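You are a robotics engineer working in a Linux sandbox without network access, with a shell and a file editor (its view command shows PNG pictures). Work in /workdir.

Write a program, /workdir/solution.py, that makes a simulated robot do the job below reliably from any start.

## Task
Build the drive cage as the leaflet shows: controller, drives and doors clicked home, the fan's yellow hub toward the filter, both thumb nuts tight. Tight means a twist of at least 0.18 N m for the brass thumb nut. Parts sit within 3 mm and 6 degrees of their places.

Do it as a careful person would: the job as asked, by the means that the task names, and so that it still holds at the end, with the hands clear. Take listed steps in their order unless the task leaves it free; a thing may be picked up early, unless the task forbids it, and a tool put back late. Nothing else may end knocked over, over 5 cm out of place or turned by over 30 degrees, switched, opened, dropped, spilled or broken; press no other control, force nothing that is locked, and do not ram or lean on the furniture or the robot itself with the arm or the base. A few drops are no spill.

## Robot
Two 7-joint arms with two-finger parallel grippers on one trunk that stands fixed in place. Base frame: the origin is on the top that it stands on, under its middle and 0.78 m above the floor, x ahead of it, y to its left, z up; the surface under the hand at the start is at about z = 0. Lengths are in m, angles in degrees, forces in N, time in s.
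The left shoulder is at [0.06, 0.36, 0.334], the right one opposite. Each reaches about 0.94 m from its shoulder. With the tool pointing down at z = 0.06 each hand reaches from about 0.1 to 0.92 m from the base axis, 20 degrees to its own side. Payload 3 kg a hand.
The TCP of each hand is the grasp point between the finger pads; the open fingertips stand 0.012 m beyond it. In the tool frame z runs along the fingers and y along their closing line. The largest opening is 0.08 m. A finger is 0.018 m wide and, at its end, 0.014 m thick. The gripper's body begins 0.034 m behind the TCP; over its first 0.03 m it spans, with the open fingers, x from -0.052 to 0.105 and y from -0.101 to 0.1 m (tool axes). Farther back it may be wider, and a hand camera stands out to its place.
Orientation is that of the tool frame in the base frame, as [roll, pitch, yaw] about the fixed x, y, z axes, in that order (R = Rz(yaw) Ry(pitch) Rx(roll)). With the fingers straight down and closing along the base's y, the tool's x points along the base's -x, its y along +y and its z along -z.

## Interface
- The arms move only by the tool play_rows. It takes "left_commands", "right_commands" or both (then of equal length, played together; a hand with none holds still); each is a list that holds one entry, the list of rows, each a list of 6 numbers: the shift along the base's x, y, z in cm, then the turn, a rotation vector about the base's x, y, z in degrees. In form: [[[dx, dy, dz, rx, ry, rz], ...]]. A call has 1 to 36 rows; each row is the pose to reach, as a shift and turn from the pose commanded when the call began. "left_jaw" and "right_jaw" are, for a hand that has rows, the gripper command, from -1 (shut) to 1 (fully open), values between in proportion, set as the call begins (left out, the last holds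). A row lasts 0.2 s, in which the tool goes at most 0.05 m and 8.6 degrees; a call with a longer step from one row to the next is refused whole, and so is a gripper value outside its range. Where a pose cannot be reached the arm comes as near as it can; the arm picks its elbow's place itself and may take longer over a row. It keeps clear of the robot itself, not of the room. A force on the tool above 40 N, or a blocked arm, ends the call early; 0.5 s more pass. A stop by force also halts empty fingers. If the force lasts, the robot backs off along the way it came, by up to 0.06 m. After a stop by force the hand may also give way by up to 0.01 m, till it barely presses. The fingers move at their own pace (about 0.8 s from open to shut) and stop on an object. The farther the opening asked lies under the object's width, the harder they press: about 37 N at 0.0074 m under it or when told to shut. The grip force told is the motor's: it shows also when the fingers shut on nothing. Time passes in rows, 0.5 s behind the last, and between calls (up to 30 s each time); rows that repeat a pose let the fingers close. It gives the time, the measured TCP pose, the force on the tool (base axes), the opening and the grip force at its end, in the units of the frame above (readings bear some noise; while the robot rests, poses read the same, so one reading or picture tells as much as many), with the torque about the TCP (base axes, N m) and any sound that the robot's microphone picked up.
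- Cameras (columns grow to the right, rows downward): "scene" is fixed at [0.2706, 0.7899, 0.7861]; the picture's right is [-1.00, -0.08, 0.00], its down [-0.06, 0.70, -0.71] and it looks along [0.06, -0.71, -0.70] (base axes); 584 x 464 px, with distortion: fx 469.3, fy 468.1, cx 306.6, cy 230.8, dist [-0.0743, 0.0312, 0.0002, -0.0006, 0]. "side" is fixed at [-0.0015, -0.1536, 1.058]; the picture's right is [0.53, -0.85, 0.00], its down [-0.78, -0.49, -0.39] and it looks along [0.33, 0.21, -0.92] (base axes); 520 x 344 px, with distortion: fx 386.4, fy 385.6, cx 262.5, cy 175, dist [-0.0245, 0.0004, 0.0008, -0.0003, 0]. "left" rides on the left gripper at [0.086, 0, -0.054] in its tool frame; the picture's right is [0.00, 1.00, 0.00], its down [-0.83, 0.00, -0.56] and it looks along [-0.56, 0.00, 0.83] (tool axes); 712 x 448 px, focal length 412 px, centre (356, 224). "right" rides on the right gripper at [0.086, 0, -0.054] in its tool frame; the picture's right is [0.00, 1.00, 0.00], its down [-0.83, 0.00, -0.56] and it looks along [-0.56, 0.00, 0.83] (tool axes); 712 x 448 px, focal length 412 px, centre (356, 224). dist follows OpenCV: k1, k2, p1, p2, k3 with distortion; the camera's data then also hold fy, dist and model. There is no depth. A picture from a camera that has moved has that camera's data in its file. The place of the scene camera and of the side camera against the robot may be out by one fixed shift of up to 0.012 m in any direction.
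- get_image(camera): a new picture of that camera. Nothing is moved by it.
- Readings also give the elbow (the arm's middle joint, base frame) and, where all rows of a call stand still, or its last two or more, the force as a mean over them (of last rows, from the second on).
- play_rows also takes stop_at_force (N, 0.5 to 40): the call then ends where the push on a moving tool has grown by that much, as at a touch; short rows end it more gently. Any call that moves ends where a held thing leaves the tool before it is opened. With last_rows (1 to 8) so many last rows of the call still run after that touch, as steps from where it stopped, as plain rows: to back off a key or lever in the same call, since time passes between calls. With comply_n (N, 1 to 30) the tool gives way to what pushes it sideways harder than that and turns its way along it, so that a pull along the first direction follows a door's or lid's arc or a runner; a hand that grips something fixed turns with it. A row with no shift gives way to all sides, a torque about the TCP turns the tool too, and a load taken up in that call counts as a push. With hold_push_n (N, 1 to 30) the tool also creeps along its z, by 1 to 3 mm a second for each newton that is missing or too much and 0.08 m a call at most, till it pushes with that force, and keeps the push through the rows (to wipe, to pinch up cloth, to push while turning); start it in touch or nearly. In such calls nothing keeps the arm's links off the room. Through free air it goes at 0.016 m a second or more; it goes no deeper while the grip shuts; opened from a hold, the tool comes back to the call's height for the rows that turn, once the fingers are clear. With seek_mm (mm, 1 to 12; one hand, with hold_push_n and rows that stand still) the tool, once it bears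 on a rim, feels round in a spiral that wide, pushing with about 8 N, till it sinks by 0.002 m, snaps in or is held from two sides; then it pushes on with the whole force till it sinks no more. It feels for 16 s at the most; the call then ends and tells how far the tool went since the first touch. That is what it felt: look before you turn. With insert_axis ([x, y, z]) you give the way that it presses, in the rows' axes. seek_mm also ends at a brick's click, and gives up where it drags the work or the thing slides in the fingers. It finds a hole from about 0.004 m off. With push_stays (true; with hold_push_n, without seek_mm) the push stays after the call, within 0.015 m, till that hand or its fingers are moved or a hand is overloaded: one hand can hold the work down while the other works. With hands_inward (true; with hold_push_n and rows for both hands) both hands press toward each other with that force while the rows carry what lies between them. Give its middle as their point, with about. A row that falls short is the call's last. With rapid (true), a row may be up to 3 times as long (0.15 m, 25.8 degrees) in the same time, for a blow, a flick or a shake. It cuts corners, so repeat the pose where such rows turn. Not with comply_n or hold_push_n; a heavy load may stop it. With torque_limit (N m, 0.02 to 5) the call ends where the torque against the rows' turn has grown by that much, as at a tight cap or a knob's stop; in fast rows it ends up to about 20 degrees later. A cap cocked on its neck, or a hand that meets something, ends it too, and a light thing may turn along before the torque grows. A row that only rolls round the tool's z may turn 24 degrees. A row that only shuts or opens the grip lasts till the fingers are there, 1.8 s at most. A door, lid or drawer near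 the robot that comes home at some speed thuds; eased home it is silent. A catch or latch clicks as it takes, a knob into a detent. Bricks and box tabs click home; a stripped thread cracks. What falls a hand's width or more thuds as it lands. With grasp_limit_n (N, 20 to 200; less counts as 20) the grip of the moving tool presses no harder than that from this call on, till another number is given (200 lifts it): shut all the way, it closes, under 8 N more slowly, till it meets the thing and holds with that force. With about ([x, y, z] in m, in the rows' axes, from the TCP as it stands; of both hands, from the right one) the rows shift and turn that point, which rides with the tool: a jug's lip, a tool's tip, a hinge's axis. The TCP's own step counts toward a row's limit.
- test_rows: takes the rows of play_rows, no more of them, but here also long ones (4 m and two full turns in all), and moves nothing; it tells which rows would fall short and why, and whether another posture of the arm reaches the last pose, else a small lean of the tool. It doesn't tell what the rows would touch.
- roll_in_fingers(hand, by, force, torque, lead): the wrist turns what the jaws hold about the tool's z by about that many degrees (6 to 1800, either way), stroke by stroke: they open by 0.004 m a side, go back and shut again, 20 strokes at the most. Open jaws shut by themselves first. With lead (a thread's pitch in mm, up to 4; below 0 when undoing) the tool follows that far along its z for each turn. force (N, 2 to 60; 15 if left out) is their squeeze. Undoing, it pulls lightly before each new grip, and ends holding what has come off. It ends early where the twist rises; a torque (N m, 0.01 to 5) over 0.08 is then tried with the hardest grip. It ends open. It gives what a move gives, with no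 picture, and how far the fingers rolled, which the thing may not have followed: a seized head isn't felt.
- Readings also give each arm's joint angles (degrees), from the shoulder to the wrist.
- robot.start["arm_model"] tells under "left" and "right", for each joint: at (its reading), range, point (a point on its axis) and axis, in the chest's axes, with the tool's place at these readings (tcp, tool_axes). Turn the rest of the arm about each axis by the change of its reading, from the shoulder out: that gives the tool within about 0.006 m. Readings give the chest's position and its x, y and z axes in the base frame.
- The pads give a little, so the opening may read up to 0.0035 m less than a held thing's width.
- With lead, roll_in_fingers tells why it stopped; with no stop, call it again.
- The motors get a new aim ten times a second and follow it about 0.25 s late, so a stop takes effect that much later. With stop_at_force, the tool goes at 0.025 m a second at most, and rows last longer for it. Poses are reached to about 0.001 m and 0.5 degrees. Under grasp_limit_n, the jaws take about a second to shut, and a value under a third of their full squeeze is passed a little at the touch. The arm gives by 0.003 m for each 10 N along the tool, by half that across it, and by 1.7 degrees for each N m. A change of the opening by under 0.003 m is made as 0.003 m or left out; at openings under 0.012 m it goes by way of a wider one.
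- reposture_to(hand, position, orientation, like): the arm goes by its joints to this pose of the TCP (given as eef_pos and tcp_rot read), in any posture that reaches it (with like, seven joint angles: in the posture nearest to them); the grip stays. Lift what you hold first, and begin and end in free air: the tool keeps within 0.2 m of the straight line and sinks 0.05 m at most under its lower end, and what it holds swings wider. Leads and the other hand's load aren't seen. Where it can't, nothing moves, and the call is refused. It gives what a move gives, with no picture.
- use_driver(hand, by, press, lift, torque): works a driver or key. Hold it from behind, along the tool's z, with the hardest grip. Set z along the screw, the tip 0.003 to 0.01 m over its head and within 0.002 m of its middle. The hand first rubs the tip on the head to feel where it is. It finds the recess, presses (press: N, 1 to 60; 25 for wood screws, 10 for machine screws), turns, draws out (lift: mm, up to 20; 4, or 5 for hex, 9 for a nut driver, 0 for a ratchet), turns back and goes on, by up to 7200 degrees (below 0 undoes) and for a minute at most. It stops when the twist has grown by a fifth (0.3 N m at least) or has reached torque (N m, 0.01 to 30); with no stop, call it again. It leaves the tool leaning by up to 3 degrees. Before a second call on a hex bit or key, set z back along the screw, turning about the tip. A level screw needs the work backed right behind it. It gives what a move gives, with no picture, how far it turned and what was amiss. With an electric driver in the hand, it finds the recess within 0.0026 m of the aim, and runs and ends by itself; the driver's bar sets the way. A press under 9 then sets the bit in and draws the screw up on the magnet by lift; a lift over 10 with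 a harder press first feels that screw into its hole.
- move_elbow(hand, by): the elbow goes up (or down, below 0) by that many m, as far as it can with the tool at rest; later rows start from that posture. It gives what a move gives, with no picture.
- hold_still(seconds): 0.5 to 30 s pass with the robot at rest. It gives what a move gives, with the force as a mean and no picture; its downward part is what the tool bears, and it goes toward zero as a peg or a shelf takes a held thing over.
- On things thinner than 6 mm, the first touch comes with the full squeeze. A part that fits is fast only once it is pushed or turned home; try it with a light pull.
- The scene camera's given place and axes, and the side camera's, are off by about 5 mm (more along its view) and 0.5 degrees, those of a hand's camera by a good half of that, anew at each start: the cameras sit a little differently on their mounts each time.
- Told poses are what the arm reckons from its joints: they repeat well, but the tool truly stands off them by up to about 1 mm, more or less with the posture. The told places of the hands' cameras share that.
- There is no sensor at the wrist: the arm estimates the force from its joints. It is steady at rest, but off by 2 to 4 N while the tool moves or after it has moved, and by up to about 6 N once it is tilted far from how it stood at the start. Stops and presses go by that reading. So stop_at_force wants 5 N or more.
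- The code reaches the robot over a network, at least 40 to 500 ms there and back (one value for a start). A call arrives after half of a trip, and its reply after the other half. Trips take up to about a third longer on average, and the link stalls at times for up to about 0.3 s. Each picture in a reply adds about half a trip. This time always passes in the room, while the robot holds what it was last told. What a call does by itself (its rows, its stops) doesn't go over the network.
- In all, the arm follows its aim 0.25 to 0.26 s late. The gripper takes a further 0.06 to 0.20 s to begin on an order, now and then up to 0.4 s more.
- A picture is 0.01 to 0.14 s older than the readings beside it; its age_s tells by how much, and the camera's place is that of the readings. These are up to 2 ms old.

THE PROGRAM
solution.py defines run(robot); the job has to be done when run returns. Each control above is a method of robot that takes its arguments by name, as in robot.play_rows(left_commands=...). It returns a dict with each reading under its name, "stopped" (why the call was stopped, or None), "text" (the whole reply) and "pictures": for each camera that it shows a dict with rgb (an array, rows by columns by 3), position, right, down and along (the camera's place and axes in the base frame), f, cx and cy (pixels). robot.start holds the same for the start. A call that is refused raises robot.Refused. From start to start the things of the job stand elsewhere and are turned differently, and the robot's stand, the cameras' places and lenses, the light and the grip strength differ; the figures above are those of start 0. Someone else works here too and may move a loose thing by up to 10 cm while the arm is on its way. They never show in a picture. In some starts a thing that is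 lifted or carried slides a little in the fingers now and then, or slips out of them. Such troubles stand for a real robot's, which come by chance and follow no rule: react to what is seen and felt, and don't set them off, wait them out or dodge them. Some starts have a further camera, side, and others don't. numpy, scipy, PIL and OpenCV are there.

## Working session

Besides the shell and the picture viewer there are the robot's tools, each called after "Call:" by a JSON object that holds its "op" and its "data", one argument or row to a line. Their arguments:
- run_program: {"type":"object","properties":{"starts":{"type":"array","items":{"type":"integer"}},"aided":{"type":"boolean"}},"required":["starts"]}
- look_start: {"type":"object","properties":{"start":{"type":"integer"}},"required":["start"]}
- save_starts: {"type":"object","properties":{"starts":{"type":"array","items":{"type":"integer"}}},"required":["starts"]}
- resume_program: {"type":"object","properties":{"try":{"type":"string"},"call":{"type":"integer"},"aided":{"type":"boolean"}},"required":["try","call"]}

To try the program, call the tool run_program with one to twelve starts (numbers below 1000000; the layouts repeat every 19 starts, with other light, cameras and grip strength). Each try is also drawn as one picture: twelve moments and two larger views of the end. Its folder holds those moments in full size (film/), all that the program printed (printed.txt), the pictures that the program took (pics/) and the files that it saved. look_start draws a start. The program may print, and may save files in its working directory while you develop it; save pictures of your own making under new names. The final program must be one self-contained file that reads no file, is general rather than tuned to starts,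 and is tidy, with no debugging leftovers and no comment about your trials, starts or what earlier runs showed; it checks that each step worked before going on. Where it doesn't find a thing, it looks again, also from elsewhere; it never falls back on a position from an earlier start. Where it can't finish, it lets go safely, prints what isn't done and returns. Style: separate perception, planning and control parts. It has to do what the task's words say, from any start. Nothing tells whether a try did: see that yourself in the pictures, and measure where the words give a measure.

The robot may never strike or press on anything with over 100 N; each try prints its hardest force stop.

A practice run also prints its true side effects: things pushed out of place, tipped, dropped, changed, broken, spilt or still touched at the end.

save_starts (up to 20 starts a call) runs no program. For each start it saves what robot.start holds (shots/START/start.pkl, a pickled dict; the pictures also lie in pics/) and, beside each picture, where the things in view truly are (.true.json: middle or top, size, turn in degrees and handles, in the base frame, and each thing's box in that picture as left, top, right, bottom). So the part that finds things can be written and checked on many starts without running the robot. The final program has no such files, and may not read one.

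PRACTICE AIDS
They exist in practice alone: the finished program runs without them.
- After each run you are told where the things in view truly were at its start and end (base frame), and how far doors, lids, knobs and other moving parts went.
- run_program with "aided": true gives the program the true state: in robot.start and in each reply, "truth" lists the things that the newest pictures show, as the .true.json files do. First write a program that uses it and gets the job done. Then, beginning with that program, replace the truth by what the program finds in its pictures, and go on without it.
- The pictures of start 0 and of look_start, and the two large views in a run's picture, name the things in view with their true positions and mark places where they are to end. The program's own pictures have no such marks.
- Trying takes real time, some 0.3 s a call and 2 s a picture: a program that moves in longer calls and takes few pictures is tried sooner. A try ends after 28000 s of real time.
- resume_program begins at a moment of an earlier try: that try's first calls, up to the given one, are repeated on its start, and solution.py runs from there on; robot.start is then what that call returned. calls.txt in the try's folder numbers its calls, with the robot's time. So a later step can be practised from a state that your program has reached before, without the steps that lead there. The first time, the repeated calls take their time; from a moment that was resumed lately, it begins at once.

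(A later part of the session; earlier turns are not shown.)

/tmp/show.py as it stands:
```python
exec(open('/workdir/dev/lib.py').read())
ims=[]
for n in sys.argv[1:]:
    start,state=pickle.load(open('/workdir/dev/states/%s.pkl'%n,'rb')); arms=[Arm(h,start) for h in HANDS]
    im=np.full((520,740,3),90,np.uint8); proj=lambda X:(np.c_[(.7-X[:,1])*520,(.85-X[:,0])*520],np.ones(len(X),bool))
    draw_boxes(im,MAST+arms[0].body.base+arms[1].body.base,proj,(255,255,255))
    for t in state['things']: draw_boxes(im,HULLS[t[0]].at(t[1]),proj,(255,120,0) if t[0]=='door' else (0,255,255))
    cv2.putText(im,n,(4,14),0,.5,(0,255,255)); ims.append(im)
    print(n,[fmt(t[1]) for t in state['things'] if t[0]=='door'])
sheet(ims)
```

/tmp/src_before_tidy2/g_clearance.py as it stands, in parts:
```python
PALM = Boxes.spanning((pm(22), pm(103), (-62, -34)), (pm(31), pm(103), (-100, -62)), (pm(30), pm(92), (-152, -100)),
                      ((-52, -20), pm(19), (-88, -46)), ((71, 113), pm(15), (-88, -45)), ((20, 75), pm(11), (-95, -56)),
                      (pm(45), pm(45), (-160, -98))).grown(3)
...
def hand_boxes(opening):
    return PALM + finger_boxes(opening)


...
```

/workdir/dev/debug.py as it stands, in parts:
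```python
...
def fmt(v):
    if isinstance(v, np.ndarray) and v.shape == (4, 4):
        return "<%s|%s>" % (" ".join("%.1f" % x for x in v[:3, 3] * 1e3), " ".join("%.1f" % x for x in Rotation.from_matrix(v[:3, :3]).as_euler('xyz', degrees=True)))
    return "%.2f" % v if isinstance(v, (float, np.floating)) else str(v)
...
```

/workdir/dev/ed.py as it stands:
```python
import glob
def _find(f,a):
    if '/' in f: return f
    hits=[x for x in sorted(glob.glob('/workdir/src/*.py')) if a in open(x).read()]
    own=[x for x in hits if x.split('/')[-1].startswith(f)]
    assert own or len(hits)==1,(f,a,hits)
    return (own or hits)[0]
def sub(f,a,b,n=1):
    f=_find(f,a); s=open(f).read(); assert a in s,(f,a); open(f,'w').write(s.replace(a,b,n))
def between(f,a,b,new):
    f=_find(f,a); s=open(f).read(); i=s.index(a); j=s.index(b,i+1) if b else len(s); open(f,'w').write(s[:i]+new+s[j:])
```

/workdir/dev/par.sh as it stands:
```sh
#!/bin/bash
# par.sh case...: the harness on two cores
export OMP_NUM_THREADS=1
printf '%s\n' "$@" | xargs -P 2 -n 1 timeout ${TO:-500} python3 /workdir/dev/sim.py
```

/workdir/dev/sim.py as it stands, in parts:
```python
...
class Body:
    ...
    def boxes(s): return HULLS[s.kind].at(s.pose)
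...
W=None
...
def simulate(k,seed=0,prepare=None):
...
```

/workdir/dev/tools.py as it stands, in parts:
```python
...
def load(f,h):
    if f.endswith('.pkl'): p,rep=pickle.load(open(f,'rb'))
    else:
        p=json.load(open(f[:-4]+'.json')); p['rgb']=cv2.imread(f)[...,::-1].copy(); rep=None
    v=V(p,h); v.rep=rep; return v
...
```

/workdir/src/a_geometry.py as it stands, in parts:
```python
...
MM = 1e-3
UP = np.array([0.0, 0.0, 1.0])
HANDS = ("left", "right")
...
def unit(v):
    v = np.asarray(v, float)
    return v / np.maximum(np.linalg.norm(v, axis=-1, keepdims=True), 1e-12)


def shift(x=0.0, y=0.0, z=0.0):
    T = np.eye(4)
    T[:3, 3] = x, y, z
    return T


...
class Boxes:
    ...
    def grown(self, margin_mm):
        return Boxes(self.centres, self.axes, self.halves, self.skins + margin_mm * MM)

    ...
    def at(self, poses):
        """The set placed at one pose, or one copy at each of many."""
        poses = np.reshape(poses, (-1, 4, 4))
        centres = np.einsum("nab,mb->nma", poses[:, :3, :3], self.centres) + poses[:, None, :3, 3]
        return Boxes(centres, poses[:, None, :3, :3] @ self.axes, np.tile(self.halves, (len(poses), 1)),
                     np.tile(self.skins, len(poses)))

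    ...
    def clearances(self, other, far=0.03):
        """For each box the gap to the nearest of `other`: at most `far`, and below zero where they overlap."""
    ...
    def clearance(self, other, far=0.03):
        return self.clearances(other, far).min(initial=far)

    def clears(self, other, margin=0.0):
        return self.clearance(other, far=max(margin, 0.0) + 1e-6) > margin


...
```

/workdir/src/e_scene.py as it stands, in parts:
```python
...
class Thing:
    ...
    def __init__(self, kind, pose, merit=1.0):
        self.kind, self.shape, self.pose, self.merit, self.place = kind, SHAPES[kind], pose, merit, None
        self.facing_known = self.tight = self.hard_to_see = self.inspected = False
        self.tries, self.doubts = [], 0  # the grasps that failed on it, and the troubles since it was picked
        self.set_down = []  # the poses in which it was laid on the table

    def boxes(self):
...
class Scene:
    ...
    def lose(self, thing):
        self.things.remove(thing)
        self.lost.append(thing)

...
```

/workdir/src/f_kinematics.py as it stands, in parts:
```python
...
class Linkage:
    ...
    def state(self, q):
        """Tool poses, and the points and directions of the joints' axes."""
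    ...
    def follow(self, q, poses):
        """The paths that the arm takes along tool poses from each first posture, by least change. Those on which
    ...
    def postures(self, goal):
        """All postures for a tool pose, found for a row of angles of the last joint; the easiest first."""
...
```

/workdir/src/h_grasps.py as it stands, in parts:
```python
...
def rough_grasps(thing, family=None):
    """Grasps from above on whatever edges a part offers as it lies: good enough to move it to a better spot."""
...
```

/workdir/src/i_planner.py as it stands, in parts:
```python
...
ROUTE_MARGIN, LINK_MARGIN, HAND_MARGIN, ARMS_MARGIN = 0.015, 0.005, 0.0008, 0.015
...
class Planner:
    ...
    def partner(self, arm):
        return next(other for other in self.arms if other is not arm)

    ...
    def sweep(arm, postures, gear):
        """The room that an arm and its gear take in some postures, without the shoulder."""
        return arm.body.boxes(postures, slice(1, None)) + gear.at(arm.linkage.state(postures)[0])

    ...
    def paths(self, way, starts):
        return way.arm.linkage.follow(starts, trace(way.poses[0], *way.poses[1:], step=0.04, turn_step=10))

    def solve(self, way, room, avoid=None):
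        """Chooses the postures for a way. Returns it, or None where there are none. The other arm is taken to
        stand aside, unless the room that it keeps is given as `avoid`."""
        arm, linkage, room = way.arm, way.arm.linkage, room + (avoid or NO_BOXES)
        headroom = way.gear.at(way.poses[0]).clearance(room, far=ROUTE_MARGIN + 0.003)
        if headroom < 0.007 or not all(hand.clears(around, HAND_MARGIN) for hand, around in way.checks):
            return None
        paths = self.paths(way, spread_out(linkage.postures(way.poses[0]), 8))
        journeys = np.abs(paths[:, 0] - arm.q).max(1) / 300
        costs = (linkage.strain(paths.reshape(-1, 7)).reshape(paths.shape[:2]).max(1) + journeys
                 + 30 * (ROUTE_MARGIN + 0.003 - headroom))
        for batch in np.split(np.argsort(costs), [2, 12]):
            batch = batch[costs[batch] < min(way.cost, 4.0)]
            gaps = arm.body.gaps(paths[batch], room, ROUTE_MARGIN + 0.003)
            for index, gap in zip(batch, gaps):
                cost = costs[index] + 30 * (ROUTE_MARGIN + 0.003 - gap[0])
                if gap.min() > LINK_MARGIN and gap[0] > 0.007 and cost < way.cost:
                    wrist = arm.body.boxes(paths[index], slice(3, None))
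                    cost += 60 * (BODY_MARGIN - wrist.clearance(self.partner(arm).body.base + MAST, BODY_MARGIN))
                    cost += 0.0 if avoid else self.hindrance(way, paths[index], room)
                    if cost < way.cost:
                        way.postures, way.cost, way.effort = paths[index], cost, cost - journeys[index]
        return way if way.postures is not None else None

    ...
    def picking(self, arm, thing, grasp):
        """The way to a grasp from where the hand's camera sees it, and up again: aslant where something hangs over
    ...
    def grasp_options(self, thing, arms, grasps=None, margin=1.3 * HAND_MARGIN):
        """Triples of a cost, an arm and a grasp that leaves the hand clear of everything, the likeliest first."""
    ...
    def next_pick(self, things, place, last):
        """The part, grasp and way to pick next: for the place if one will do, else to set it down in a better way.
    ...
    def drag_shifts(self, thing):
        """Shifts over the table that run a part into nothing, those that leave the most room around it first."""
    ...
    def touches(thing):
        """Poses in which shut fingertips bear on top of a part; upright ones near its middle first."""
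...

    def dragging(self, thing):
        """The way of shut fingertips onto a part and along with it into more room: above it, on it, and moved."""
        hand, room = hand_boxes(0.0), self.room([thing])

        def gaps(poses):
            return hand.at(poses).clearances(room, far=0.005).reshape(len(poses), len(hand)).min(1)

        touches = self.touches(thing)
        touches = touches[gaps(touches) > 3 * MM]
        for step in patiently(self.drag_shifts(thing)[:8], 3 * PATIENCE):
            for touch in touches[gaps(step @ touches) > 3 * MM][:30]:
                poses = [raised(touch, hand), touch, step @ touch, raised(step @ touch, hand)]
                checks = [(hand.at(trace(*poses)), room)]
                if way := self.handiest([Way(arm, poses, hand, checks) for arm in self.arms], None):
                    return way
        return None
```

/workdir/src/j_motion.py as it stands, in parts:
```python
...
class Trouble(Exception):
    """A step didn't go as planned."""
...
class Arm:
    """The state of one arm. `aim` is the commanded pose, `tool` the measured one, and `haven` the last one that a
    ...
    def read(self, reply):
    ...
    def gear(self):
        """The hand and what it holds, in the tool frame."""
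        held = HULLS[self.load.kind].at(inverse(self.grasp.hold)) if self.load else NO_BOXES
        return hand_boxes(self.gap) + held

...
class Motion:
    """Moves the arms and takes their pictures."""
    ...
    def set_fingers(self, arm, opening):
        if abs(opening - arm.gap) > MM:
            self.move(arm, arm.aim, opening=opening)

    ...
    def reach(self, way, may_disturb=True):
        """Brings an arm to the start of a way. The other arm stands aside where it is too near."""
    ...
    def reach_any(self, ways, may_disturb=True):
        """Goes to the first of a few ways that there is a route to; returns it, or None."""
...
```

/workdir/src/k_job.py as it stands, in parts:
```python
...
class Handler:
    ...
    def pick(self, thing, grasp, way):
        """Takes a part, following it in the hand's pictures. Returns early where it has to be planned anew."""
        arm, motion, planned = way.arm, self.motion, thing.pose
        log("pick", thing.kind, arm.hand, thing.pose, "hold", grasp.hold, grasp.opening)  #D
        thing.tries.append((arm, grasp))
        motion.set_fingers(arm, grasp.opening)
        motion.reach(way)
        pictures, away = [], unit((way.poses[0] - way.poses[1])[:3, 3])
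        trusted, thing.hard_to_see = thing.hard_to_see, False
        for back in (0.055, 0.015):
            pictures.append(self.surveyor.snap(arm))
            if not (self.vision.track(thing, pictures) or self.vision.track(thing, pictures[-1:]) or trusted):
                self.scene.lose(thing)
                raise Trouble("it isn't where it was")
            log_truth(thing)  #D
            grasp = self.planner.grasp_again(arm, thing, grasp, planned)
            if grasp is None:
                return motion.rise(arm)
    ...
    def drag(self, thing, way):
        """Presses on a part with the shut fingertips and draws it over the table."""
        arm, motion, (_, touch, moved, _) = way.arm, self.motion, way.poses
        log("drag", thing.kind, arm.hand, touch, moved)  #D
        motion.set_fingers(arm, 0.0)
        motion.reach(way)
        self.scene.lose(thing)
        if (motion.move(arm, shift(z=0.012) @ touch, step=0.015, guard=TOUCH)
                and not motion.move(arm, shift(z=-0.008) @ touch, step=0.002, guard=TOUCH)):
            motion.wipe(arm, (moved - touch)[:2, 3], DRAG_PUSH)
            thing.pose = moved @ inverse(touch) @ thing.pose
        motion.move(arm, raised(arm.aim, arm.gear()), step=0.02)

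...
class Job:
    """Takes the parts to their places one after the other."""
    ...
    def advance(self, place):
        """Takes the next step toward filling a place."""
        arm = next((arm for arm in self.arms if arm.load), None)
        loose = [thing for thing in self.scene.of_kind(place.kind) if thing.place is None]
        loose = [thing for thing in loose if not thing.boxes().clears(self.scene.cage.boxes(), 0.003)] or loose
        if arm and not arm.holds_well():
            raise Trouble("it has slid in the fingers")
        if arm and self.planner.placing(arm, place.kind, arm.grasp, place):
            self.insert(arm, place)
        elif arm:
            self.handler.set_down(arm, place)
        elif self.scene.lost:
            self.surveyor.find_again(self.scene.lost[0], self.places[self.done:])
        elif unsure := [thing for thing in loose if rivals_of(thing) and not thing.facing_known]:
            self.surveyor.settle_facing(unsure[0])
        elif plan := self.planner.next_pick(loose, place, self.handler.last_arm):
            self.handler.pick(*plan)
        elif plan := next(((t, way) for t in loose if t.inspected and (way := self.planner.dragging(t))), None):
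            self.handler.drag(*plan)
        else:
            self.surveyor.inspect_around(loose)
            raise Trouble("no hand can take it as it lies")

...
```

```bash
cd /workdir; cat > /tmp/d147.py <<'E'
import sys; sys.argv=['x']
exec(open('/workdir/dev/sim.py').read())
os.environ['FROM']='7'
_ins=Job.insert
_obs=Planner.observings
def obs(self,way,place):
    print_('planned',way.postures.round(0).tolist(),'now',way.arm.q.round(0), way.cost)
    W.way=way
    return _obs(self,way,place)
print_=lambda *a: sys.stdout.write(' '.join(map(str,a))+'\n')
Planner.observings=obs
_low=Job.lower
def low(self,arm,place,seated,rise):
    _low(self,arm,place,seated,rise); o=self.planner.partner(arm)
    print_('lowered',arm.q.round(0),'other',o.q.round(0),fmt(o.tool))
    for i in range(7): print_(i,[round(arm.body.boxes(arm.q,slice(i,i+1)).clearance(o.body.boxes(o.q,slice(k,k+1)))*1e3) for k in range(7)],round(arm.body.boxes(arm.q,slice(i,i+1)).clearance(o.gear().at(o.tool))*1e3))
    raise SystemExit
Job.lower=low
simulate(147)
E
OMP_NUM_THREADS=1 python3 /tmp/d147.py; tail -12 /tmp/sim_147_0.log | cut -c1-120
```

```text
planned [[68.0, 28.0, 5.0, 93.0, -7.0, 73.0, -15.0], [68.0, 30.0, 5.0, 95.0, -7.0, 70.0, -15.0], [68.0, 32.0, 4.0, 95.0, -8.0, 67.0, -14.0], [68.0, 34.0, 4.0, 96.0, -8.0, 65.0, -14.0]] now [ 68.  28.   5.  93.  -7.  73. -15.] 0.8515195252563987
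lowered [ 68.  33.   4.  96.  -8.  65. -14.] other [ -24.  -34.   -0.  145.   15.   84. -138.] <367.9 443.9 365.4|-180.0 20.8 70.0>
0 [30, 30, 30, 30, 30, 30, 30] 30
1 [30, 30, 30, 30, 30, 30, 30] 30
2 [30, 30, 30, 30, 30, 30, 30] 30
3 [30, 30, 30, 30, 30, 30, 30] 30
4 [-28, 30, 30, 30, 30, 30, 30] 30
5 [30, 30, 30, 30, 30, 30, 30] 30
6 [30, 30, 30, 30, 30, 30, 30] 30
[33 4]  grip 31.20 32.00 [0. 0. 0.]
[39 4]  swing left 0.00
[44 4]  swing right 0.00
[48 4]  swing left 0.00
[50 4]  observer <367.9 443.9 365.4|-180.0 20.8 70.0>
[50 4]  held 0.90 99 <-0.0 0.3 0.0|-0.0 0.0 -0.0>
[51 4]   ## COLLISION rows right links other -2.76 <271.6 230.2 178.6|180.0 -15.0 -90.0>
[53 4]  held 0.90 99 <0.0 -0.0 0.0|-0.0 0.0 -0.0>
[53 4]  miss 0.00 <0.0 -0.0 -0.0|0.0 0.0 -0.0>
[53 4]   ## COLLISION rows right links other -7.97 <271.6 230.2 164.9|180.0 -15.0 -90.0>
[54 4]   ## COLLISION rows right links other -9.50 <271.6 230.2 160.6|180.0 -15.0 -90.0>
[56 4]  lowered 1.00 0.00 -0.00 [0. 0. 0.]
```

```bash
cd /workdir; cat > /tmp/armgap.py <<'E'
exec(open('/workdir/dev/lib.py').read())
for f in sorted(glob.glob('/workdir/runs/04[3489]_*')):
    start=pickle.load(open(f+'/start.pkl','rb')); A=[Arm(h,start) for h in HANDS]; best=(1,)
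    with open(f+'/record.pkl','rb') as fh:
        while True:
            try: r=pickle.load(fh)
            except Exception: break
            if r[0]!='state': continue
            s=r[1]; B=[a.body.boxes(d['q']).grown(-8)+PALM.at(d['tool']) for a,d in zip(A,s['arms'])]
            c=B[0].clearance(B[1],far=.05)
            if c<best[0]: best=(c,round(s['t']),s['done'],[np.round(d['q']).astype(int).tolist() for d in s['arms']])
    print(f[-11:],int(f.split('start')[1])%19,round(best[0]*1e3),best[1:] if best[0]<.025 else '',flush=True)
E
OMP_NUM_THREADS=1 python3 /tmp/armgap.py
```

```text
043_start20 1 -11 (113, 0, [[-44, -39, 26, 170, 21, 48, 62], [52, 8, 16, 116, -15, 46, -134]])
043_start21 2 9 (465, 5, [[68, 49, 2, 79, -1, 52, -110], [-19, -43, 0, 98, 0, 125, -18]])
043_start23 4 28 
043_start24 5 7 (113, 0, [[-17, -39, 13, 169, 10, 50, 97], [60, 3, 0, 122, -10, 43, -143]])
043_start25 6 -6 (721, 9, [[69, 65, 6, 52, -23, 104, -22], [-15, -52, 0, 130, 0, 102, -14]])
043_start26 7 0 (813, 7, [[67, 46, 10, 101, 6, 34, -94], [4, -53, -9, 129, -7, 103, -3]])
043_start27 8 29 
044_start28 9 24 (536, 7, [[96, -24, -42, 166, -30, 51, -189], [45, -30, 3, 152, 26, 50, -77]])
044_start29 10 26 
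044_start30 11 21 (219, 1, [[10, -6, 17, 150, 14, 58, 17], [48, -20, 2, 146, 22, 40, -55]])
044_start32 13 22 (668, 8, [[39, -10, 4, 159, -18, 45, -33], [44, -12, -3, 136, 24, 52, -83]])
044_start50 12 27 
044_start52 14 29 
044_start53 15 21 (345, 3, [[14, -44, -29, 107, -21, 112, -16], [65, 37, 9, 101, 10, 41, -90]])
048_start38 0 27 
048_start41 3 30 
048_start54 16 28 
048_start55 17 28 
048_start56 18 28 
048_start58 1 18 (1031, 12, [[-21, -47, -10, 160, 12, 77, -121], [68, 35, 0, 95, 0, 50, 9]])
048_start59 2 28 
049_start44 6 25 
049_start45 7 20 (690, 7, [[55, -1, -4, 148, -16, 49, -27], [66, -24, -32, 144, 10, 51, -80]])
049_start57 0 29 
049_start61 4 27 
049_start62 5 27 
049_start65 8 22 (828, 10, [[-22, 30, 78, 136, -42, 62, -183], [65, -34, -39, 149, 0, 56, -79]])
049_start66 9 29 
```

```bash
cd /workdir; python3 - <<'E'
exec(open('/workdir/dev/ed.py').read())
sub('i_','''                if gap.min() > LINK_MARGIN and gap[0] > 0.007 and cost < way.cost:
''','''                if (gap.min() > LINK_MARGIN and gap[0] > 0.007 and cost < way.cost
                        and (avoid is None or avoid.clears(arm.body.boxes(paths[index], slice(1))))):
''')
E
grep -n "def clears" -A8 src/a_geometry.py; OMP_NUM_THREADS=1 python3 /tmp/d147.py; tail -8 /tmp/sim_147_0.log | cut -c1-120
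cat > /tmp/d135.py <<'E'
import sys; sys.argv=['x']
exec(open('/workdir/dev/sim.py').read())
os.environ['FROM']='10'
print_=lambda *a: sys.stdout.write(' '.join(map(fmt,a))+'\n')
def prep(j):
    # keep the door in the lane
    doors=[t for t in j.scene.things if t.kind=='door']; free=[t for t in doors if t.place is None][0]; print_(free.pose)
_route=Planner.route
def route(self,arm,goal,gear,room,banned=()):
    r=_route(self,arm,goal,gear,room,banned)
    print_('route',arm.hand,arm.q.round(0),goal.round(0),arm.linkage.state(goal)[0][0],None if r is None else len(r),self.sweep(arm,np.array([goal]),gear).clearance(room)*1e3); return r
Planner.route=route
_aside=Motion.stand_aside
def aside(self,arm,needed):
    r=_aside(self,arm,needed); print_('aside',arm.hand,r); return r
Motion.stand_aside=aside
ATTEMPTS=3
simulate(135,prepare=prep)
E
OMP_NUM_THREADS=1 python3 /tmp/d135.py | cut -c1-220
```

```text
286:    def clears(self, other, margin=0.0):
287-        return self.clearance(other, far=max(margin, 0.0) + 1e-6) > margin
288-
289-
290-NO_BOXES = Boxes.spanning()
planned [[68.0, 28.0, 5.0, 93.0, -7.0, 73.0, -15.0], [68.0, 30.0, 5.0, 95.0, -7.0, 70.0, -15.0], [68.0, 32.0, 4.0, 95.0, -8.0, 67.0, -14.0], [68.0, 34.0, 4.0, 96.0, -8.0, 65.0, -14.0]] now [ 68.  28.   5.  93.  -7.  73. -15.] 0.8515195252563987
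lowered [ 68.  33.   4.  96.  -8.  65. -14.] other [  14.  -41.  -32.  145.   -2.   82. -119.] <367.9 443.9 365.4|-180.0 20.8 70.0>
0 [30, 30, 30, 30, 30, 30, 30] 30
1 [30, 30, 30, 30, 30, 30, 30] 30
2 [30, 30, 30, 30, 30, 30, 30] 30
3 [30, 30, 30, 30, 30, 30, 30] 30
4 [22, 30, 30, 30, 30, 30, 30] 30
5 [30, 30, 30, 30, 30, 30, 30] 30
6 [30, 30, 30, 30, 30, 30, 30] 30
[39 3]  swing left 0.00
[44 3]  swing right 0.00
[48 3]  swing left 0.00
[48 3]  observer <367.9 443.9 365.4|-180.0 20.8 70.0>
[48 3]  held 0.90 99 <-0.0 0.3 0.0|-0.0 0.0 -0.0>
[51 3]  held 0.90 99 <0.0 -0.0 0.0|-0.0 0.0 -0.0>
[51 3]  miss 0.00 <0.0 -0.0 -0.0|0.0 0.0 -0.0>
[54 3]  lowered 1.00 0.00 -0.00 [0. 0. 0.]
<89.5 77.7 11.0|-27.9 90.0 0.0>
route left [-12. -39.   1. 142.   1.  77. -11.] [  57.  -14.   23.  165. -158.   -9.  -15.] <81.4 102.2 138.2|180.0 -20.0 -74.1> None 24.85
route left [-12. -39.   1. 142.   1.  77. -11.] [  59.  -20.   26.  170. -154.    5.   -7.] <87.1 82.2 140.0|180.0 -34.0 -67.1> None 14.77
route right [  80.  -12.  -13.  138.  -17.   42. -132.] [-17. -57. 105. 121.  35.  80. -55.] <72.8 92.8 140.0|180.0 -34.0 -62.1> None 10.48
135:0 FAILED at 10: the door doesn't go into its place | cpu 38 robot 7 calls 9 pics 0 picks 0 drops 0 {'door: there is no free way for the left arm': 2, 'door: there is no free way for the right arm': 1}
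```

```bash
cd /workdir; cat > /tmp/d127.py <<'E'
import sys; n=int(sys.argv[1]); sys.argv=['x']
exec(open('/workdir/dev/sim.py').read())
os.environ['FROM']='10'
print_=lambda *a: sys.stdout.write(' '.join(map(fmt,a))+'\n')
def prep(j):
    t=[t for t in j.scene.things if t.kind=='door' and t.place is None][0]; P=j.planner; print_(t.pose)
    hand,room=hand_boxes(0.0),P.room([t]); touches=P.touches(t)
    def gaps(poses): return hand.at(poses).clearances(room, far=0.005).reshape(len(poses), len(hand)).min(1)
    g=gaps(touches); print_('touches',len(touches),(g>3*MM).sum(),(g>MM).sum(),g.max()*1e3); ok=touches[g>3*MM]
    for T in ok[:8]: print_('  ',T,[len(a.linkage.postures(T)) for a in j.arms])
    S=P.drag_shifts(t); print_('shifts',[(s[:2,3]*1e3).round().tolist() for s in S])
    print_([int((gaps(s@ok)>3*MM).sum()) for s in S] if len(ok) else None)
    t0=time.time(); w=P.dragging(t); print_('drag',w and w.arm.hand,*(w.poses if w else []),time.time()-t0)
    print_('options',len(P.grasp_options(t,j.arms)),len(P.grasp_options(t,j.arms,rough_grasps(t))))
    for c,a,gr in P.grasp_options(t,j.arms,rough_grasps(t))[:10]: print_('  ',c,a.hand,t.pose@gr.hold,len(a.linkage.postures(t.pose@gr.hold)),P.picking(a,t,gr) is not None)
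    raise SystemExit
simulate(n,prepare=prep)
E
OMP_NUM_THREADS=1 python3 /tmp/d127.py 127 & OMP_NUM_THREADS=1 python3 /tmp/d127.py 135 > /tmp/o135; wait; cat /tmp/o135; cat src/h_grasps.py | sed -n 95,173p
```

```text
<148.1 42.6 11.0|29.6 90.0 0.0>
touches 144 0 0 0.21
shifts [[-22.0, 39.0], [-23.0, -39.0], [-34.0, 29.0], [-34.0, -29.0], [-8.0, 44.0], [-8.0, -44.0], [-42.0, 15.0], [-42.0, -15.0], [-45.0, 0.0], [8.0, 44.0], [8.0, -44.0]]
None
drag None 0.22
options 0 0
<89.5 77.7 11.0|-27.9 90.0 0.0>
touches 432 23 28 5.00
   <77.5 89.7 34.2|180.0 0.0 45.0> [84, 39]
   <77.5 89.7 34.2|180.0 0.0 60.0> [81, 40]
   <77.5 89.7 34.2|180.0 0.0 75.0> [74, 35]
   <77.5 89.7 34.2|180.0 0.0 90.0> [65, 27]
   <97.2 77.7 29.7|180.0 -21.0 180.0> [58, 42]
   <97.4 76.6 29.7|-180.0 -21.0 -165.0> [59, 36]
   <78.6 85.6 36.7|180.0 21.0 105.0> [25, 23]
   <77.5 85.5 36.7|180.0 21.0 90.0> [31, 29]
shifts [[8.0, 44.0], [-8.0, 44.0], [23.0, 39.0], [-22.0, 39.0], [34.0, 29.0], [23.0, -39.0], [34.0, -29.0], [42.0, 15.0], [42.0, -15.0], [45.0, 0.0], [8.0, -44.0], [-8.0, -44.0]]
[11, 15, 2, 17, 0, 0, 0, 0, 0, 0, 1, 1]
drag right <73.4 88.6 204.7|-180.0 -21.0 -165.0> <73.4 88.6 36.7|-180.0 -21.0 -165.0> <81.2 132.9 36.7|-180.0 -21.0 -165.0> <81.2 132.9 204.7|-180.0 -21.0 -165.0> 0.39
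options 0 68
   2.81 left <87.1 82.2 20.0|180.0 20.0 105.9> 35 False
   2.81 left <87.1 82.2 20.0|180.0 -20.0 -74.1> 46 True
   2.81 left <87.1 82.2 20.0|-180.0 10.0 97.9> 57 False
   2.82 left <89.5 77.7 20.0|180.0 -10.0 -82.1> 64 False
   2.86 left <72.8 92.8 20.0|180.0 10.0 105.9> 48 False
   2.87 left <72.8 92.8 20.0|180.0 20.0 112.9> 30 False
   2.87 left <72.8 92.8 20.0|180.0 -20.0 -67.1> 34 True
   2.87 left <79.3 86.7 28.0|180.0 -10.0 -74.1> 56 False
   2.88 left <68.8 100.3 20.0|180.0 -20.0 -62.1> 31 True
   2.88 left <68.8 100.3 20.0|180.0 20.0 117.9> 30 False
        points.append((eye + unit(aims - eye) * depth[:, None])[np.isfinite(depth)])
    return np.vstack(points)


def between_pads(points):
    """Those points of the tool's frame that the pads would close on."""
    return points[np.all((points[:, ::2] >= PAD.min(0)[::2]) & (points[:, ::2] <= PAD.max(0)[::2]), 1)]


def pinched(kind, pose):
    """The middle of what lies between the pads, for a part's pose in the tool frame."""
    between = between_pads(carry(pose, skin_of(kind)))
    return (between.min(0) + between.max(0)) / 2 if len(between) else np.zeros(3)


def closing_frames(thing):
    """Yields upright frames at a part's middle whose y is a line along which fingers may close on it, each with a
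    name. Where the part lies aslant, they also come tilted so that y is one of its own axes."""
    extents = np.ptp(thing.shape.corners, axis=0) * np.linalg.norm(thing.pose[:2, :3], axis=0)
    x, y = thing.pose[:2, np.argmax(extents * [1.1, 1, 1])]
    for yaw in range(0, 360, 90):
        level = shift(*carry(thing.pose, thing.shape.centre)) @ turn("z", yaw + np.degrees(np.arctan2(y, x)))
        yield (yaw, "level"), level
        along = level[:3, 1] @ thing.pose[:3, :3]
        own = thing.pose[:3, np.abs(along).argmax()] * np.sign(along[np.abs(along).argmax()])
        if np.abs(along).max() < 0.995:
            ahead = unit(np.cross(own, UP))
            yield (yaw, "tilted"), frame(level[:3, 3], np.c_[ahead, own, np.cross(ahead, own)])


def rim_grasps(nut, family=None):
    """Grasps across a nut's level diameters that lean about them, to get it out of a corner or to turn it over."""
    middle, (x, y, z), grasps = shift(*carry(nut.pose, (0, 0, 2 * MM))), nut.pose[:3, 2], []
    yaws = np.arange(0, 360, 15) if abs(z) > 0.98 else np.degrees(np.arctan2(y, x)) + np.array([0, 180])
    for (index, yaw), lean in grid(enumerate(yaws), (*both_ways(8, 14, 18, 20, 22, 26), 32, 38, 44, 50)):
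        own = (index // 2 if len(yaws) > 2 else index, round(lean / 13))
        tool = inverse(nut.pose) @ middle @ turn("z", yaw) @ turn("y", lean) @ DOWN
        grasps += [Grasp(tool @ shift(np.sign(lean) * aside * MM, 0, -depth * MM), 0.0256, 0.04,
                         1 + np.hypot(aside, depth) / 20, own, skew=0.0)
                   for aside, depth in grid((0, 3, 6), (3, 6, 8.5, 10, 11.5, 13)) if family in (None, own)]
    return grasps


def rough_grasps(thing, family=None):
    """Grasps from above on whatever edges a part offers as it lies: good enough to move it to a better spot."""
    if thing.kind == "nut":
        return rim_grasps(thing, family)
    skin, grasps = carry(thing.pose, skin_of(thing.kind)), []
    leans, alongs = both_ways(10, 20, 34, 46), both_ways(0.12, 0.3, 0.5, 0.7)
    for (name, base), lean, along in grid(closing_frames(thing), leans, alongs):
        if family and family[1:3] != (name, lean):
            continue
        local = carry(inverse(base), skin) - [along * thing.shape.radius, 0, 0]
        top = local[np.abs(local[:, 0]) < 8 * MM, 2].max(initial=0.0)
        for depth in (8, 2, -3, -6):
            tool = base @ shift(along * thing.shape.radius, 0, top - depth * MM) @ turn("y", lean) @ DOWN
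            cost = 2 + abs(along) / 2 + (tool[2, 3] - skin[:, 2].min()) * 10
            grasps += closings(thing, tool, carry(inverse(tool), skin), cost, ("rough", name, lean))
    return [g for g, room in zip(grasps, hand_room(grasps, np.eye(4), HULLS[thing.kind])) if room > -MM]


def closings(thing, tool, skin, cost, family):
    """The ways for the fingers to close on what a tool pose has between its pads: square on, or so that they
    swivel it. `skin` is in the tool's frame."""
    between, grasps = between_pads(skin), []
    if len(between) < 15 or not 3 * MM < np.ptp(between[:, 1]) < 0.072:
        return grasps
    low, high = between[:, 1].min(), between[:, 1].max()
    first, second = (between[np.abs(between[:, 1] - face) < 0.6 * MM][:, ::2] for face in (low, high))
    askew = np.linalg.norm(first[:, None] - second, axis=2).min() / (high - low)
    cost += askew + np.abs(np.r_[first, second][:, 0].mean()) * 50
    for skew, spare in grid(both_ways(5, 12, 20, 30), (14, 9)):
        slant = abs(np.tan(np.radians(skew)))
        opening = (high - low) * np.hypot(1, slant) + (spare + 18 * slant) * MM
        if askew < 0.45 and slant * (high - low) < 0.011 and opening < 0.084:
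            hold = inverse(thing.pose) @ swivelled(tool @ shift(y=(low + high) / 2), skew)
            grasps.append(Grasp(hold, high - low, min(0.08, round(opening, 3)), cost + slant + 2 / spare,
                                (*family, skew), skew))
    return grasps
```

```bash
cd /workdir; cat > /tmp/d135b.py <<'E'
import sys; sys.argv=['x']
exec(open('/workdir/dev/sim.py').read())
os.environ['FROM']='10'
print_=lambda *a: sys.stdout.write(' '.join(map(fmt,a))+'\n')
_route=Planner.route
def route(self,arm,goal,gear,room,banned=()):
    r=_route(self,arm,goal,gear,room,banned)
    if r is None:
        tool=arm.linkage.state(goal)[0][0]; out=unit((tool[:3,3]-arm.linkage.shoulder)*[1,1,0]); print_('goal',goal.round(0))
        for name,d in (('up',UP),('out',unit(UP+out)),('ahead',unit(UP+[1,0,0])),('back',-tool[:3,2])):
            q=goal; line=[]
            for z in (0.04,0.08,0.12,0.16):
                p=arm.linkage.follow(q,[shift(*d*z)@tool])
                if not len(p): break
                q=p[0,-1]; line.append((q.round(0).astype(int).tolist(),round(self.sweep(arm,q,gear).clearance(room)*1e3)))
            print_('  ',name,line)
    return r
Planner.route=route
ATTEMPTS=3
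simulate(135)
E
OMP_NUM_THREADS=1 python3 /tmp/d135b.py | cut -c1-260
```

```text
goal [  57.  -14.   23.  165. -158.   -9.  -15.]
   up [([56, -22, 23, 163, -158, -18, -15], 23), ([55, -29, 23, 161, -159, -27, -14], 23)]
   out [([48, -16, 32, 159, -157, -16, -15], 9), ([42, -16, 39, 152, -159, -21, -12], -19)]
   ahead []
   back [([59, -24, 22, 166, -158, -18, -14], 23), ([59, -34, 20, 166, -159, -27, -13], 22)]
goal [  59.  -20.   26.  170. -154.    5.   -7.]
   up [([58, -29, 26, 169, -153, -6, -8], 15), ([56, -37, 26, 166, -154, -15, -9], 15), ([54, -42, 25, 163, -155, -24, -8], 15)]
   out [([54, -22, 30, 165, -151, -2, -12], -13), ([46, -23, 35, 159, -147, -8, -15], -39), ([37, -24, 42, 153, -145, -14, -17], -47), ([28, -24, 50, 146, -145, -19, -17], -46)]
   ahead []
   back []
goal [-17. -57. 105. 121.  35.  80. -55.]
   up [([-14, -55, 100, 121, 32, 83, -55], 13), ([-12, -53, 95, 119, 29, 87, -55], 17), ([-10, -51, 91, 117, 26, 91, -55], 18), ([-9, -50, 87, 115, 23, 95, -56], 18)]
   out [([-20, -57, 104, 115, 33, 84, -54], 10), ([-24, -57, 103, 107, 31, 89, -54], -4), ([-28, -56, 104, 99, 30, 93, -53], -18), ([-34, -57, 105, 90, 29, 99, -53], -38)]
   ahead [([-18, -56, 101, 121, 32, 81, -58], 17), ([-19, -55, 98, 121, 30, 82, -60], 5), ([-20, -54, 95, 120, 27, 83, -63], -14), ([-23, -52, 92, 118, 24, 84, -65], -33)]
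   back [([-17, -56, 103, 116, 33, 85, -54], 16), ([-19, -55, 101, 110, 31, 89, -52], 21), ([-21, -54, 100, 104, 29, 95, -51], 2), ([-24, -53, 100, 97, 28, 100, -50], -4)]
135:0 FAILED at 10: the door doesn't go into its place | cpu 39 robot 7 calls 9 pics 0 picks 0 drops 0 {'door: there is no free way for the left arm': 2, 'door: there is no free way for the right arm': 1}
```

```bash
cd /workdir; cp -r src /tmp/src_before_ctx15; python3 - <<'E'
exec(open('/workdir/dev/ed.py').read())
sub('e_scene','''        self.set_down = []  # the poses in which it was laid on the table
''','''        self.set_down, self.dead_ends = [], 0  # the poses in which it was laid down, and the times no route led to it
''')
sub('k_','''        motion.set_fingers(arm, grasp.opening)
        motion.reach(way)
        pictures, away''','''        motion.set_fingers(arm, grasp.opening)
        if not motion.reach_any([way]):
            thing.dead_ends += 1
            raise Trouble("no route leads to it")
        pictures, away''')
sub('k_','''        motion.set_fingers(arm, 0.0)
        motion.reach(way)
        self.scene.lose(thing)
''','''        thing.dead_ends = 0
        motion.set_fingers(arm, 0.0)
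        motion.reach(way)
        self.scene.lose(thing)
''')
sub('k_','''        elif plan := self.planner.next_pick(loose, place, self.handler.last_arm):
            self.handler.pick(*plan)
        elif plan := next(((t, way) for t in loose if t.inspected and (way := self.planner.dragging(t))), None):
''','''        elif plan := self.planner.next_drag(t for t in loose if t.dead_ends > 2 and t.kind in ("door", "nut")):
            self.handler.drag(*plan)
        elif plan := self.planner.next_pick(loose, place, self.handler.last_arm):
            self.handler.pick(*plan)
        elif plan := self.planner.next_drag(thing for thing in loose if thing.inspected):
''')
sub('i_','''    def dragging(self, thing):
''','''    def next_drag(self, things):
        """The first of some things that can be dragged, and the way to do it; None if there is none."""
        return next(((thing, way) for thing in things if (way := self.dragging(thing))), None)

    def dragging(self, thing):
''')
E
awk 'length>120' src/*.py; FROM=7 V=6 TO=560 dev/par.sh 135 1 | grep -v "hand nut"
```

```text
        log("  tumbled", pose, merit * 100, fit.support, fit.count, fit.pose, HULLS[kind].at(fit.pose).clearance(occupied) / MM)  #D
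1:0 OK | cpu 35 robot 762 calls 275 pics 86 picks 14 drops 0 {}
135:0 OK | cpu 129 robot 882 calls 322 pics 90 picks 15 drops 0 {'door: no route leads to it': 3}
      drag door
```

```bash
cd /workdir; pkill -f sim.py; (SLIP=0.12 MOVE=0.004 TO=900 V=8 dev/par.sh $(seq 164 199) > /tmp/syn3.txt 2>&1 &) ; sleep 578
```

```text
(no output)
```

```bash
sleep 578
```

```text
(no output)
```

```bash
sleep 570; grep -v "hand nut" /tmp/syn3.txt | sed 's/the [a-z]* arm was stopped: the held thing left the tool/left/g' | cut -c1-210; pgrep -f sim.py | wc -l
```

```text
164:0 OK | cpu 84 robot 1281 calls 557 pics 192 picks 28 drops 3 {'door: left': 1, "door: it isn't where it was": 1, 'door: it has slid in the fingers': 1, "nut: it isn't where it was": 2, 'nut: left': 1}
165:0 FAILED at 0: the controller doesn't go into its place | cpu 92 robot 702 calls 312 pics 81 picks 1 drops 1 {"controller: it can't be made out in the fingers": 1, 'controller: no hand can take it as it lie
      drag controller
      drag controller
      drag controller
      drag controller
      drag controller
      drag controller
      drag controller
      drag controller
166:0 OK | cpu 55 robot 1228 calls 509 pics 185 picks 26 drops 3 {"drive: it can't be made out in the fingers": 1, 'door: left': 1, "nut: it can't be made out in the fingers": 1}
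      COLLISION rows right load cage -3.18 <239.3 162.8 13.1|-180.0 0.0 -77.1>
      COLLISION rows right load cage -3.18 <239.3 162.8 18.1|180.0 0.0 -77.1>
      COLLISION rows right load table -2.07 <540.0 -74.0 21.5|-180.0 30.0 -90.0>
167:0 OK | cpu 68 robot 1347 calls 562 pics 197 picks 26 drops 3 {'filter: left': 1, 'filter: no hand can take it as it lies': 2, 'door: left': 1, 'door: it has slid in the fingers': 1, "nut: it isn't where it 
      drag filter
      drag filter
168:0 OK | cpu 63 robot 1272 calls 540 pics 196 picks 27 drops 5 {"drive: it can't be made out in the fingers": 1, 'door: left': 1, 'door: left': 1, 'door: it has slid in the fingers': 1, "door: it can't be mad
      COLLISION rows right load door -3.40 <443.2 -121.2 18.0|-180.0 0.0 -95.4>
169:0 OK | cpu 100 robot 1123 calls 471 pics 159 picks 22 drops 0 {"nut: it isn't where it was": 1}
171:0 OK | cpu 69 robot 1415 calls 589 pics 210 picks 29 drops 6 {"drive: it can't be made out in the fingers": 1, 'drive: no hand can take it as it lies': 1, 'drive: it has slid in the fingers': 1, 'drive: lef
      drag drive
172:0 OK | cpu 65 robot 1293 calls 555 pics 197 picks 29 drops 3 {"door: it can't be made out in the fingers": 1, 'door: left': 2}
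173:0 OK | cpu 54 robot 1201 calls 506 pics 174 picks 25 drops 3 {'door: it has slid in the fingers': 1, 'door: left': 2, "nut: it isn't where it was": 1}
170:0 FAILED at 13: the nut doesn't go into its place | cpu 250 robot 973 calls 474 pics 160 picks 22 drops 1 {'door: left': 1, 'nut: no hand can take it as it lies': 1, 'nut: no route leads to it': 10, 'nut: t
      COLLISION rows left load cage -3.68 <240.0 86.3 20.0|-180.0 -46.0 -32.7>
174:0 OK | cpu 71 robot 1107 calls 458 pics 159 picks 22 drops 0 {"nut: it isn't where it was": 1}
175:0 OK | cpu 83 robot 1358 calls 583 pics 204 picks 28 drops 4 {'drive: left': 1, 'drive: no hand can take it as it lies': 2, "door: it isn't where it was": 1, 'door: left': 3, "nut: it isn't where it was": 1
      drag drive
      drag drive
176:0 OK | cpu 79 robot 1263 calls 543 pics 191 picks 28 drops 3 {'drive: left': 1, "door: it can't be made out in the fingers": 2, 'bar: left': 1}
178:0 OK | cpu 69 robot 1096 calls 452 pics 164 picks 21 drops 1 {"door: it isn't where it was": 2, 'door: left': 1, "nut: it isn't where it was": 1}
179:0 OK | cpu 67 robot 1174 calls 488 pics 174 picks 25 drops 2 {'door: left': 1, 'door: left': 1, "nut: it isn't where it was": 1, 'nut: left': 1}
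177:0 OK | cpu 218 robot 1578 calls 701 pics 231 picks 39 drops 6 {"fan: it can't be made out in the fingers": 1, 'fan: no hand gets a good hold of it': 1, 'fan: left': 1, 'door: left': 1, "nut: it isn't where 
      COLLISION rows right load table -3.14 <487.8 -384.5 21.5|180.0 30.0 -30.0>
      COLLISION rows right load table -2.26 <487.8 -384.5 21.5|180.0 30.0 -30.0>
180:0 OK | cpu 53 robot 1125 calls 479 pics 169 picks 24 drops 2 {'filter: left': 1, 'door: left': 2, 'nut: left': 1}
181:0 OK | cpu 56 robot 1089 calls 446 pics 157 picks 21 drops 0 {'drive: left': 1, "nut: it isn't where it was": 1}
182:0 OK | cpu 69 robot 1142 calls 476 pics 166 picks 23 drops 1 {'drive: left': 1, "nut: it isn't where it was": 1}
183:0 OK | cpu 63 robot 1092 calls 450 pics 166 picks 22 drops 1 {'fan: left': 1, "door: it isn't where it was": 1, "bar: it can't be made out in the fingers": 1}
184:0 OK | cpu 45 robot 1207 calls 499 pics 183 picks 24 drops 3 {'drive: left': 1, 'drive: no hand can take it as it lies': 1, 'fan: left': 1, 'door: it has slid in the fingers': 1, 'door: left': 1}
      drag drive
186:0 OK | cpu 73 robot 1046 calls 424 pics 151 picks 19 drops 0 {"nut: it isn't where it was": 1}
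185:0 FAILED at 0: the controller doesn't go into its place | cpu 463 robot 422 calls 191 pics 73 picks 2 drops 2 {'controller: left': 1, "controller: it can't be made out in the fingers": 1, 'controller: no ha
      drag controller
      drag controller
      drag controller
      drag controller
      drag controller
      drag controller
      drag controller
      drag controller
188:0 OK | cpu 74 robot 1336 calls 584 pics 203 picks 32 drops 7 {'door: left': 3, 'door: left': 1, 'bar: left': 1, "nut: it isn't where it was": 1, "nut: it can't be made out in the fingers": 1, 'nut: left': 1
      COLLISION rows left load table -2.94 <476.0 241.9 22.7|-180.0 -50.0 -60.0>
189:0 OK | cpu 70 robot 1072 calls 443 pics 157 picks 21 drops 0 {"nut: it isn't where it was": 1}
190:0 FAILED at 13: the nut doesn't go into its place | cpu 105 robot 2257 calls 889 pics 537 picks 19 drops 0 {"door: it isn't where it was": 1, 'nut: left': 1, "nut: the nut can't be found": 13}
5
```

```bash
cd /workdir; for n in 165 185; do echo == $n; grep -E "fell|found|drag |pick|set down" /tmp/sim_${n}_0.log | grep -v "## drag" | head -24 | cut -c1-130; done; echo == 170; sed -n '/fill nut/,$p' /tmp/sim_170_0.log | grep -E "fell|found|drag |pick|set down|TROUBLE|moved" | tail -32 | cut -c1-130 | head -16; grep "moved nut" /tmp/sim_170_0.log; python3 /tmp/show.py 165 185 170 >/dev/null
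```

```text
== 165
[4 1] pick controller left <330.3 467.2 63.0|-0.2 1.2 124.6> hold <0.0 -7.0 49.0|-180.0 12.0 -90.0> 0.02
[20 1]   ## fell controller <301.0 295.5 4.1|-164.6 -90.0 0.0>
[44 1] found controller 1.00 <301.0 295.5 4.1|-164.6 -90.0 0.0>
[88 8] drag controller right <312.9 295.5 20.3|180.0 0.0 90.0> <267.9 295.5 20.3|180.0 0.0 90.0>
[131 8] found controller 1.00 <256.0 295.5 4.1|-164.6 -90.0 0.0>
[148 15] drag controller right <267.9 307.5 20.3|180.0 0.0 -15.0> <245.4 346.5 20.3|180.0 0.0 -15.0>
[182 15] found controller 1.00 <233.5 334.5 4.1|-164.6 -90.0 0.0>
[202 23] drag controller right <257.4 334.5 20.3|180.0 0.0 -105.0> <291.9 305.5 20.3|180.0 0.0 -105.0>
[233 23] found controller 1.00 <267.9 305.6 4.1|-164.6 -90.0 0.0>
[249 30] drag controller right <291.9 305.5 20.3|180.0 0.0 -105.0> <257.4 334.5 20.3|180.0 0.0 -105.0>
[282 30] found controller 1.00 <233.5 334.5 4.1|-164.6 -90.0 0.0>
[302 38] drag controller right <257.4 334.5 20.3|180.0 0.0 -105.0> <291.9 305.5 20.3|180.0 0.0 -105.0>
[333 39] found controller 1.00 <267.9 305.6 4.1|-164.6 -90.0 0.0>
[350 45] drag controller right <291.9 305.5 20.3|180.0 0.0 -105.0> <257.4 334.5 20.3|180.0 0.0 -105.0>
[383 45] found controller 1.00 <233.5 334.5 4.1|-164.6 -90.0 0.0>
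[403 53] drag controller right <257.4 334.5 20.3|180.0 0.0 -105.0> <291.9 305.5 20.3|180.0 0.0 -105.0>
[434 54] found controller 1.00 <267.9 305.6 4.1|-164.6 -90.0 0.0>
[450 60] drag controller right <291.9 305.5 20.3|180.0 0.0 -105.0> <257.4 334.5 20.3|180.0 0.0 -105.0>
[483 60] found controller 1.00 <233.5 334.5 4.1|-164.6 -90.0 0.0>
[503 68] drag controller right <257.4 334.5 20.3|180.0 0.0 -105.0> <291.9 305.5 20.3|180.0 0.0 -105.0>
[534 69] found controller 1.00 <267.9 305.6 4.1|-164.6 -90.0 0.0>
[551 74] drag controller right <291.9 305.5 20.3|180.0 0.0 -105.0> <257.4 334.5 20.3|180.0 0.0 -105.0>
[583 75] found controller 1.00 <233.5 334.5 4.1|-164.6 -90.0 0.0>
[603 83] drag controller right <257.4 334.5 20.3|180.0 0.0 -105.0> <291.9 305.5 20.3|180.0 0.0 -105.0>
== 185
[8 0] pick controller left <247.9 425.1 63.1|-0.1 -0.7 -65.0> hold <0.0 0.0 52.0|180.0 44.0 90.0> 0.02
[18 1]   ## fell controller <197.0 555.2 4.0|-52.5 90.0 0.0>
[32 1] found controller 1.00 <197.0 555.2 4.0|-52.5 90.0 0.0>
[40 1] pick controller left <197.0 555.2 4.0|-52.5 90.0 0.0> hold <-11.2 0.0 46.0|180.0 75.0 180.0> 0.08
[57 1]   ## fell controller <460.6 239.1 4.1|-142.5 -90.0 0.0>
[78 2] found controller 1.00 <460.6 239.1 4.1|-142.5 -90.0 0.0>
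[89 48] drag controller left <460.5 251.0 20.3|-180.0 0.0 -120.0> <483.0 290.0 20.3|-180.0 0.0 -120.0>
[110 48] found controller 1.00 <483.1 278.0 4.1|-142.5 -90.0 0.0>
[120 55] drag controller left <483.0 290.0 20.3|180.0 0.0 180.0> <490.9 334.3 20.3|180.0 0.0 180.0>
[141 56] found controller 1.00 <490.9 322.3 4.1|-142.5 -90.0 0.0>
[151 101] drag controller left <490.9 334.3 20.3|180.0 0.0 180.0> <498.7 378.6 20.3|180.0 0.0 180.0>
[171 102] found controller 1.00 <498.7 366.7 4.1|-142.5 -90.0 0.0>
[181 148] drag controller left <498.7 378.6 20.3|180.0 0.0 180.0> <521.2 417.6 20.3|180.0 0.0 180.0>
[201 148] found controller 1.00 <521.2 405.6 4.1|-142.5 -90.0 0.0>
[211 197] drag controller left <521.2 417.6 20.3|180.0 0.0 180.0> <563.5 433.0 20.3|180.0 0.0 180.0>
[232 197] found controller 1.00 <563.5 421.0 4.1|-142.5 -90.0 0.0>
[242 245] drag controller left <563.5 433.0 20.3|180.0 0.0 180.0> <608.5 433.0 20.3|180.0 0.0 180.0>
[262 245] found controller 1.00 <608.5 421.0 4.1|-142.5 -90.0 0.0>
[272 291] drag controller left <608.5 433.0 20.3|180.0 0.0 180.0> <653.5 433.0 20.3|180.0 0.0 180.0>
[293 292] found controller 1.00 <653.5 421.0 4.1|-142.5 -90.0 0.0>
[303 339] drag controller left <653.5 433.0 20.3|180.0 0.0 180.0> <698.5 433.0 20.3|180.0 0.0 180.0>
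[323 339] found controller 1.00 <698.5 421.0 4.1|-142.5 -90.0 0.0>
[333 386] drag controller left <698.5 433.0 20.3|180.0 0.0 180.0> <706.3 477.3 20.3|180.0 0.0 180.0>
[353 386] found controller 1.00 <706.3 465.3 4.1|-142.5 -90.0 0.0>
== 170
[722 70] pick nut right <568.6 -54.8 6.5|0.0 0.0 -120.1> hold <0.0 0.0 7.5|-180.0 0.0 -90.0> 0.04
[746 70]   ## moved nut <14.9 -101.9 6.5|0.0 0.0 163.4>
[937 89] TROUBLE no hand can take it as it lies
[939 108] pick nut right <14.9 -101.9 6.5|0.0 0.0 163.4> hold <-0.2 -1.0 10.4|-180.0 -38.0 -103.4> 0.04
[940 109] TROUBLE no route leads to it
[942 118] pick nut left <14.9 -101.9 6.5|0.0 0.0 163.4> hold <0.4 0.7 10.5|-180.0 -50.0 -118.4> 0.04
[943 119] TROUBLE no route leads to it
[945 138] pick nut right <14.9 -101.9 6.5|0.0 0.0 163.4> hold <0.5 1.9 10.8|-180.0 -32.0 -103.4> 0.04
[945 139] TROUBLE no route leads to it
[947 140] drag nut right <15.6 -99.4 28.1|-180.0 27.0 -105.0> <60.6 -99.4 28.1|-180.0 27.0 -105.0>
[948 140] TROUBLE there is no free way for the right arm
[951 150] pick nut left <14.9 -101.9 6.5|0.0 0.0 163.4> hold <0.4 0.7 10.5|-180.0 -50.0 -118.4> 0.04
[951 151] TROUBLE no route leads to it
[953 170] pick nut right <14.9 -101.9 6.5|0.0 0.0 163.4> hold <-0.2 -1.0 10.4|-180.0 -38.0 -103.4> 0.04
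[954 171] TROUBLE no route leads to it
[956 191] pick nut right <14.9 -101.9 6.5|0.0 0.0 163.4> hold <0.5 1.9 10.8|-180.0 -32.0 -103.4> 0.04
[746 70]   ## moved nut <14.9 -101.9 6.5|0.0 0.0 163.4>
```

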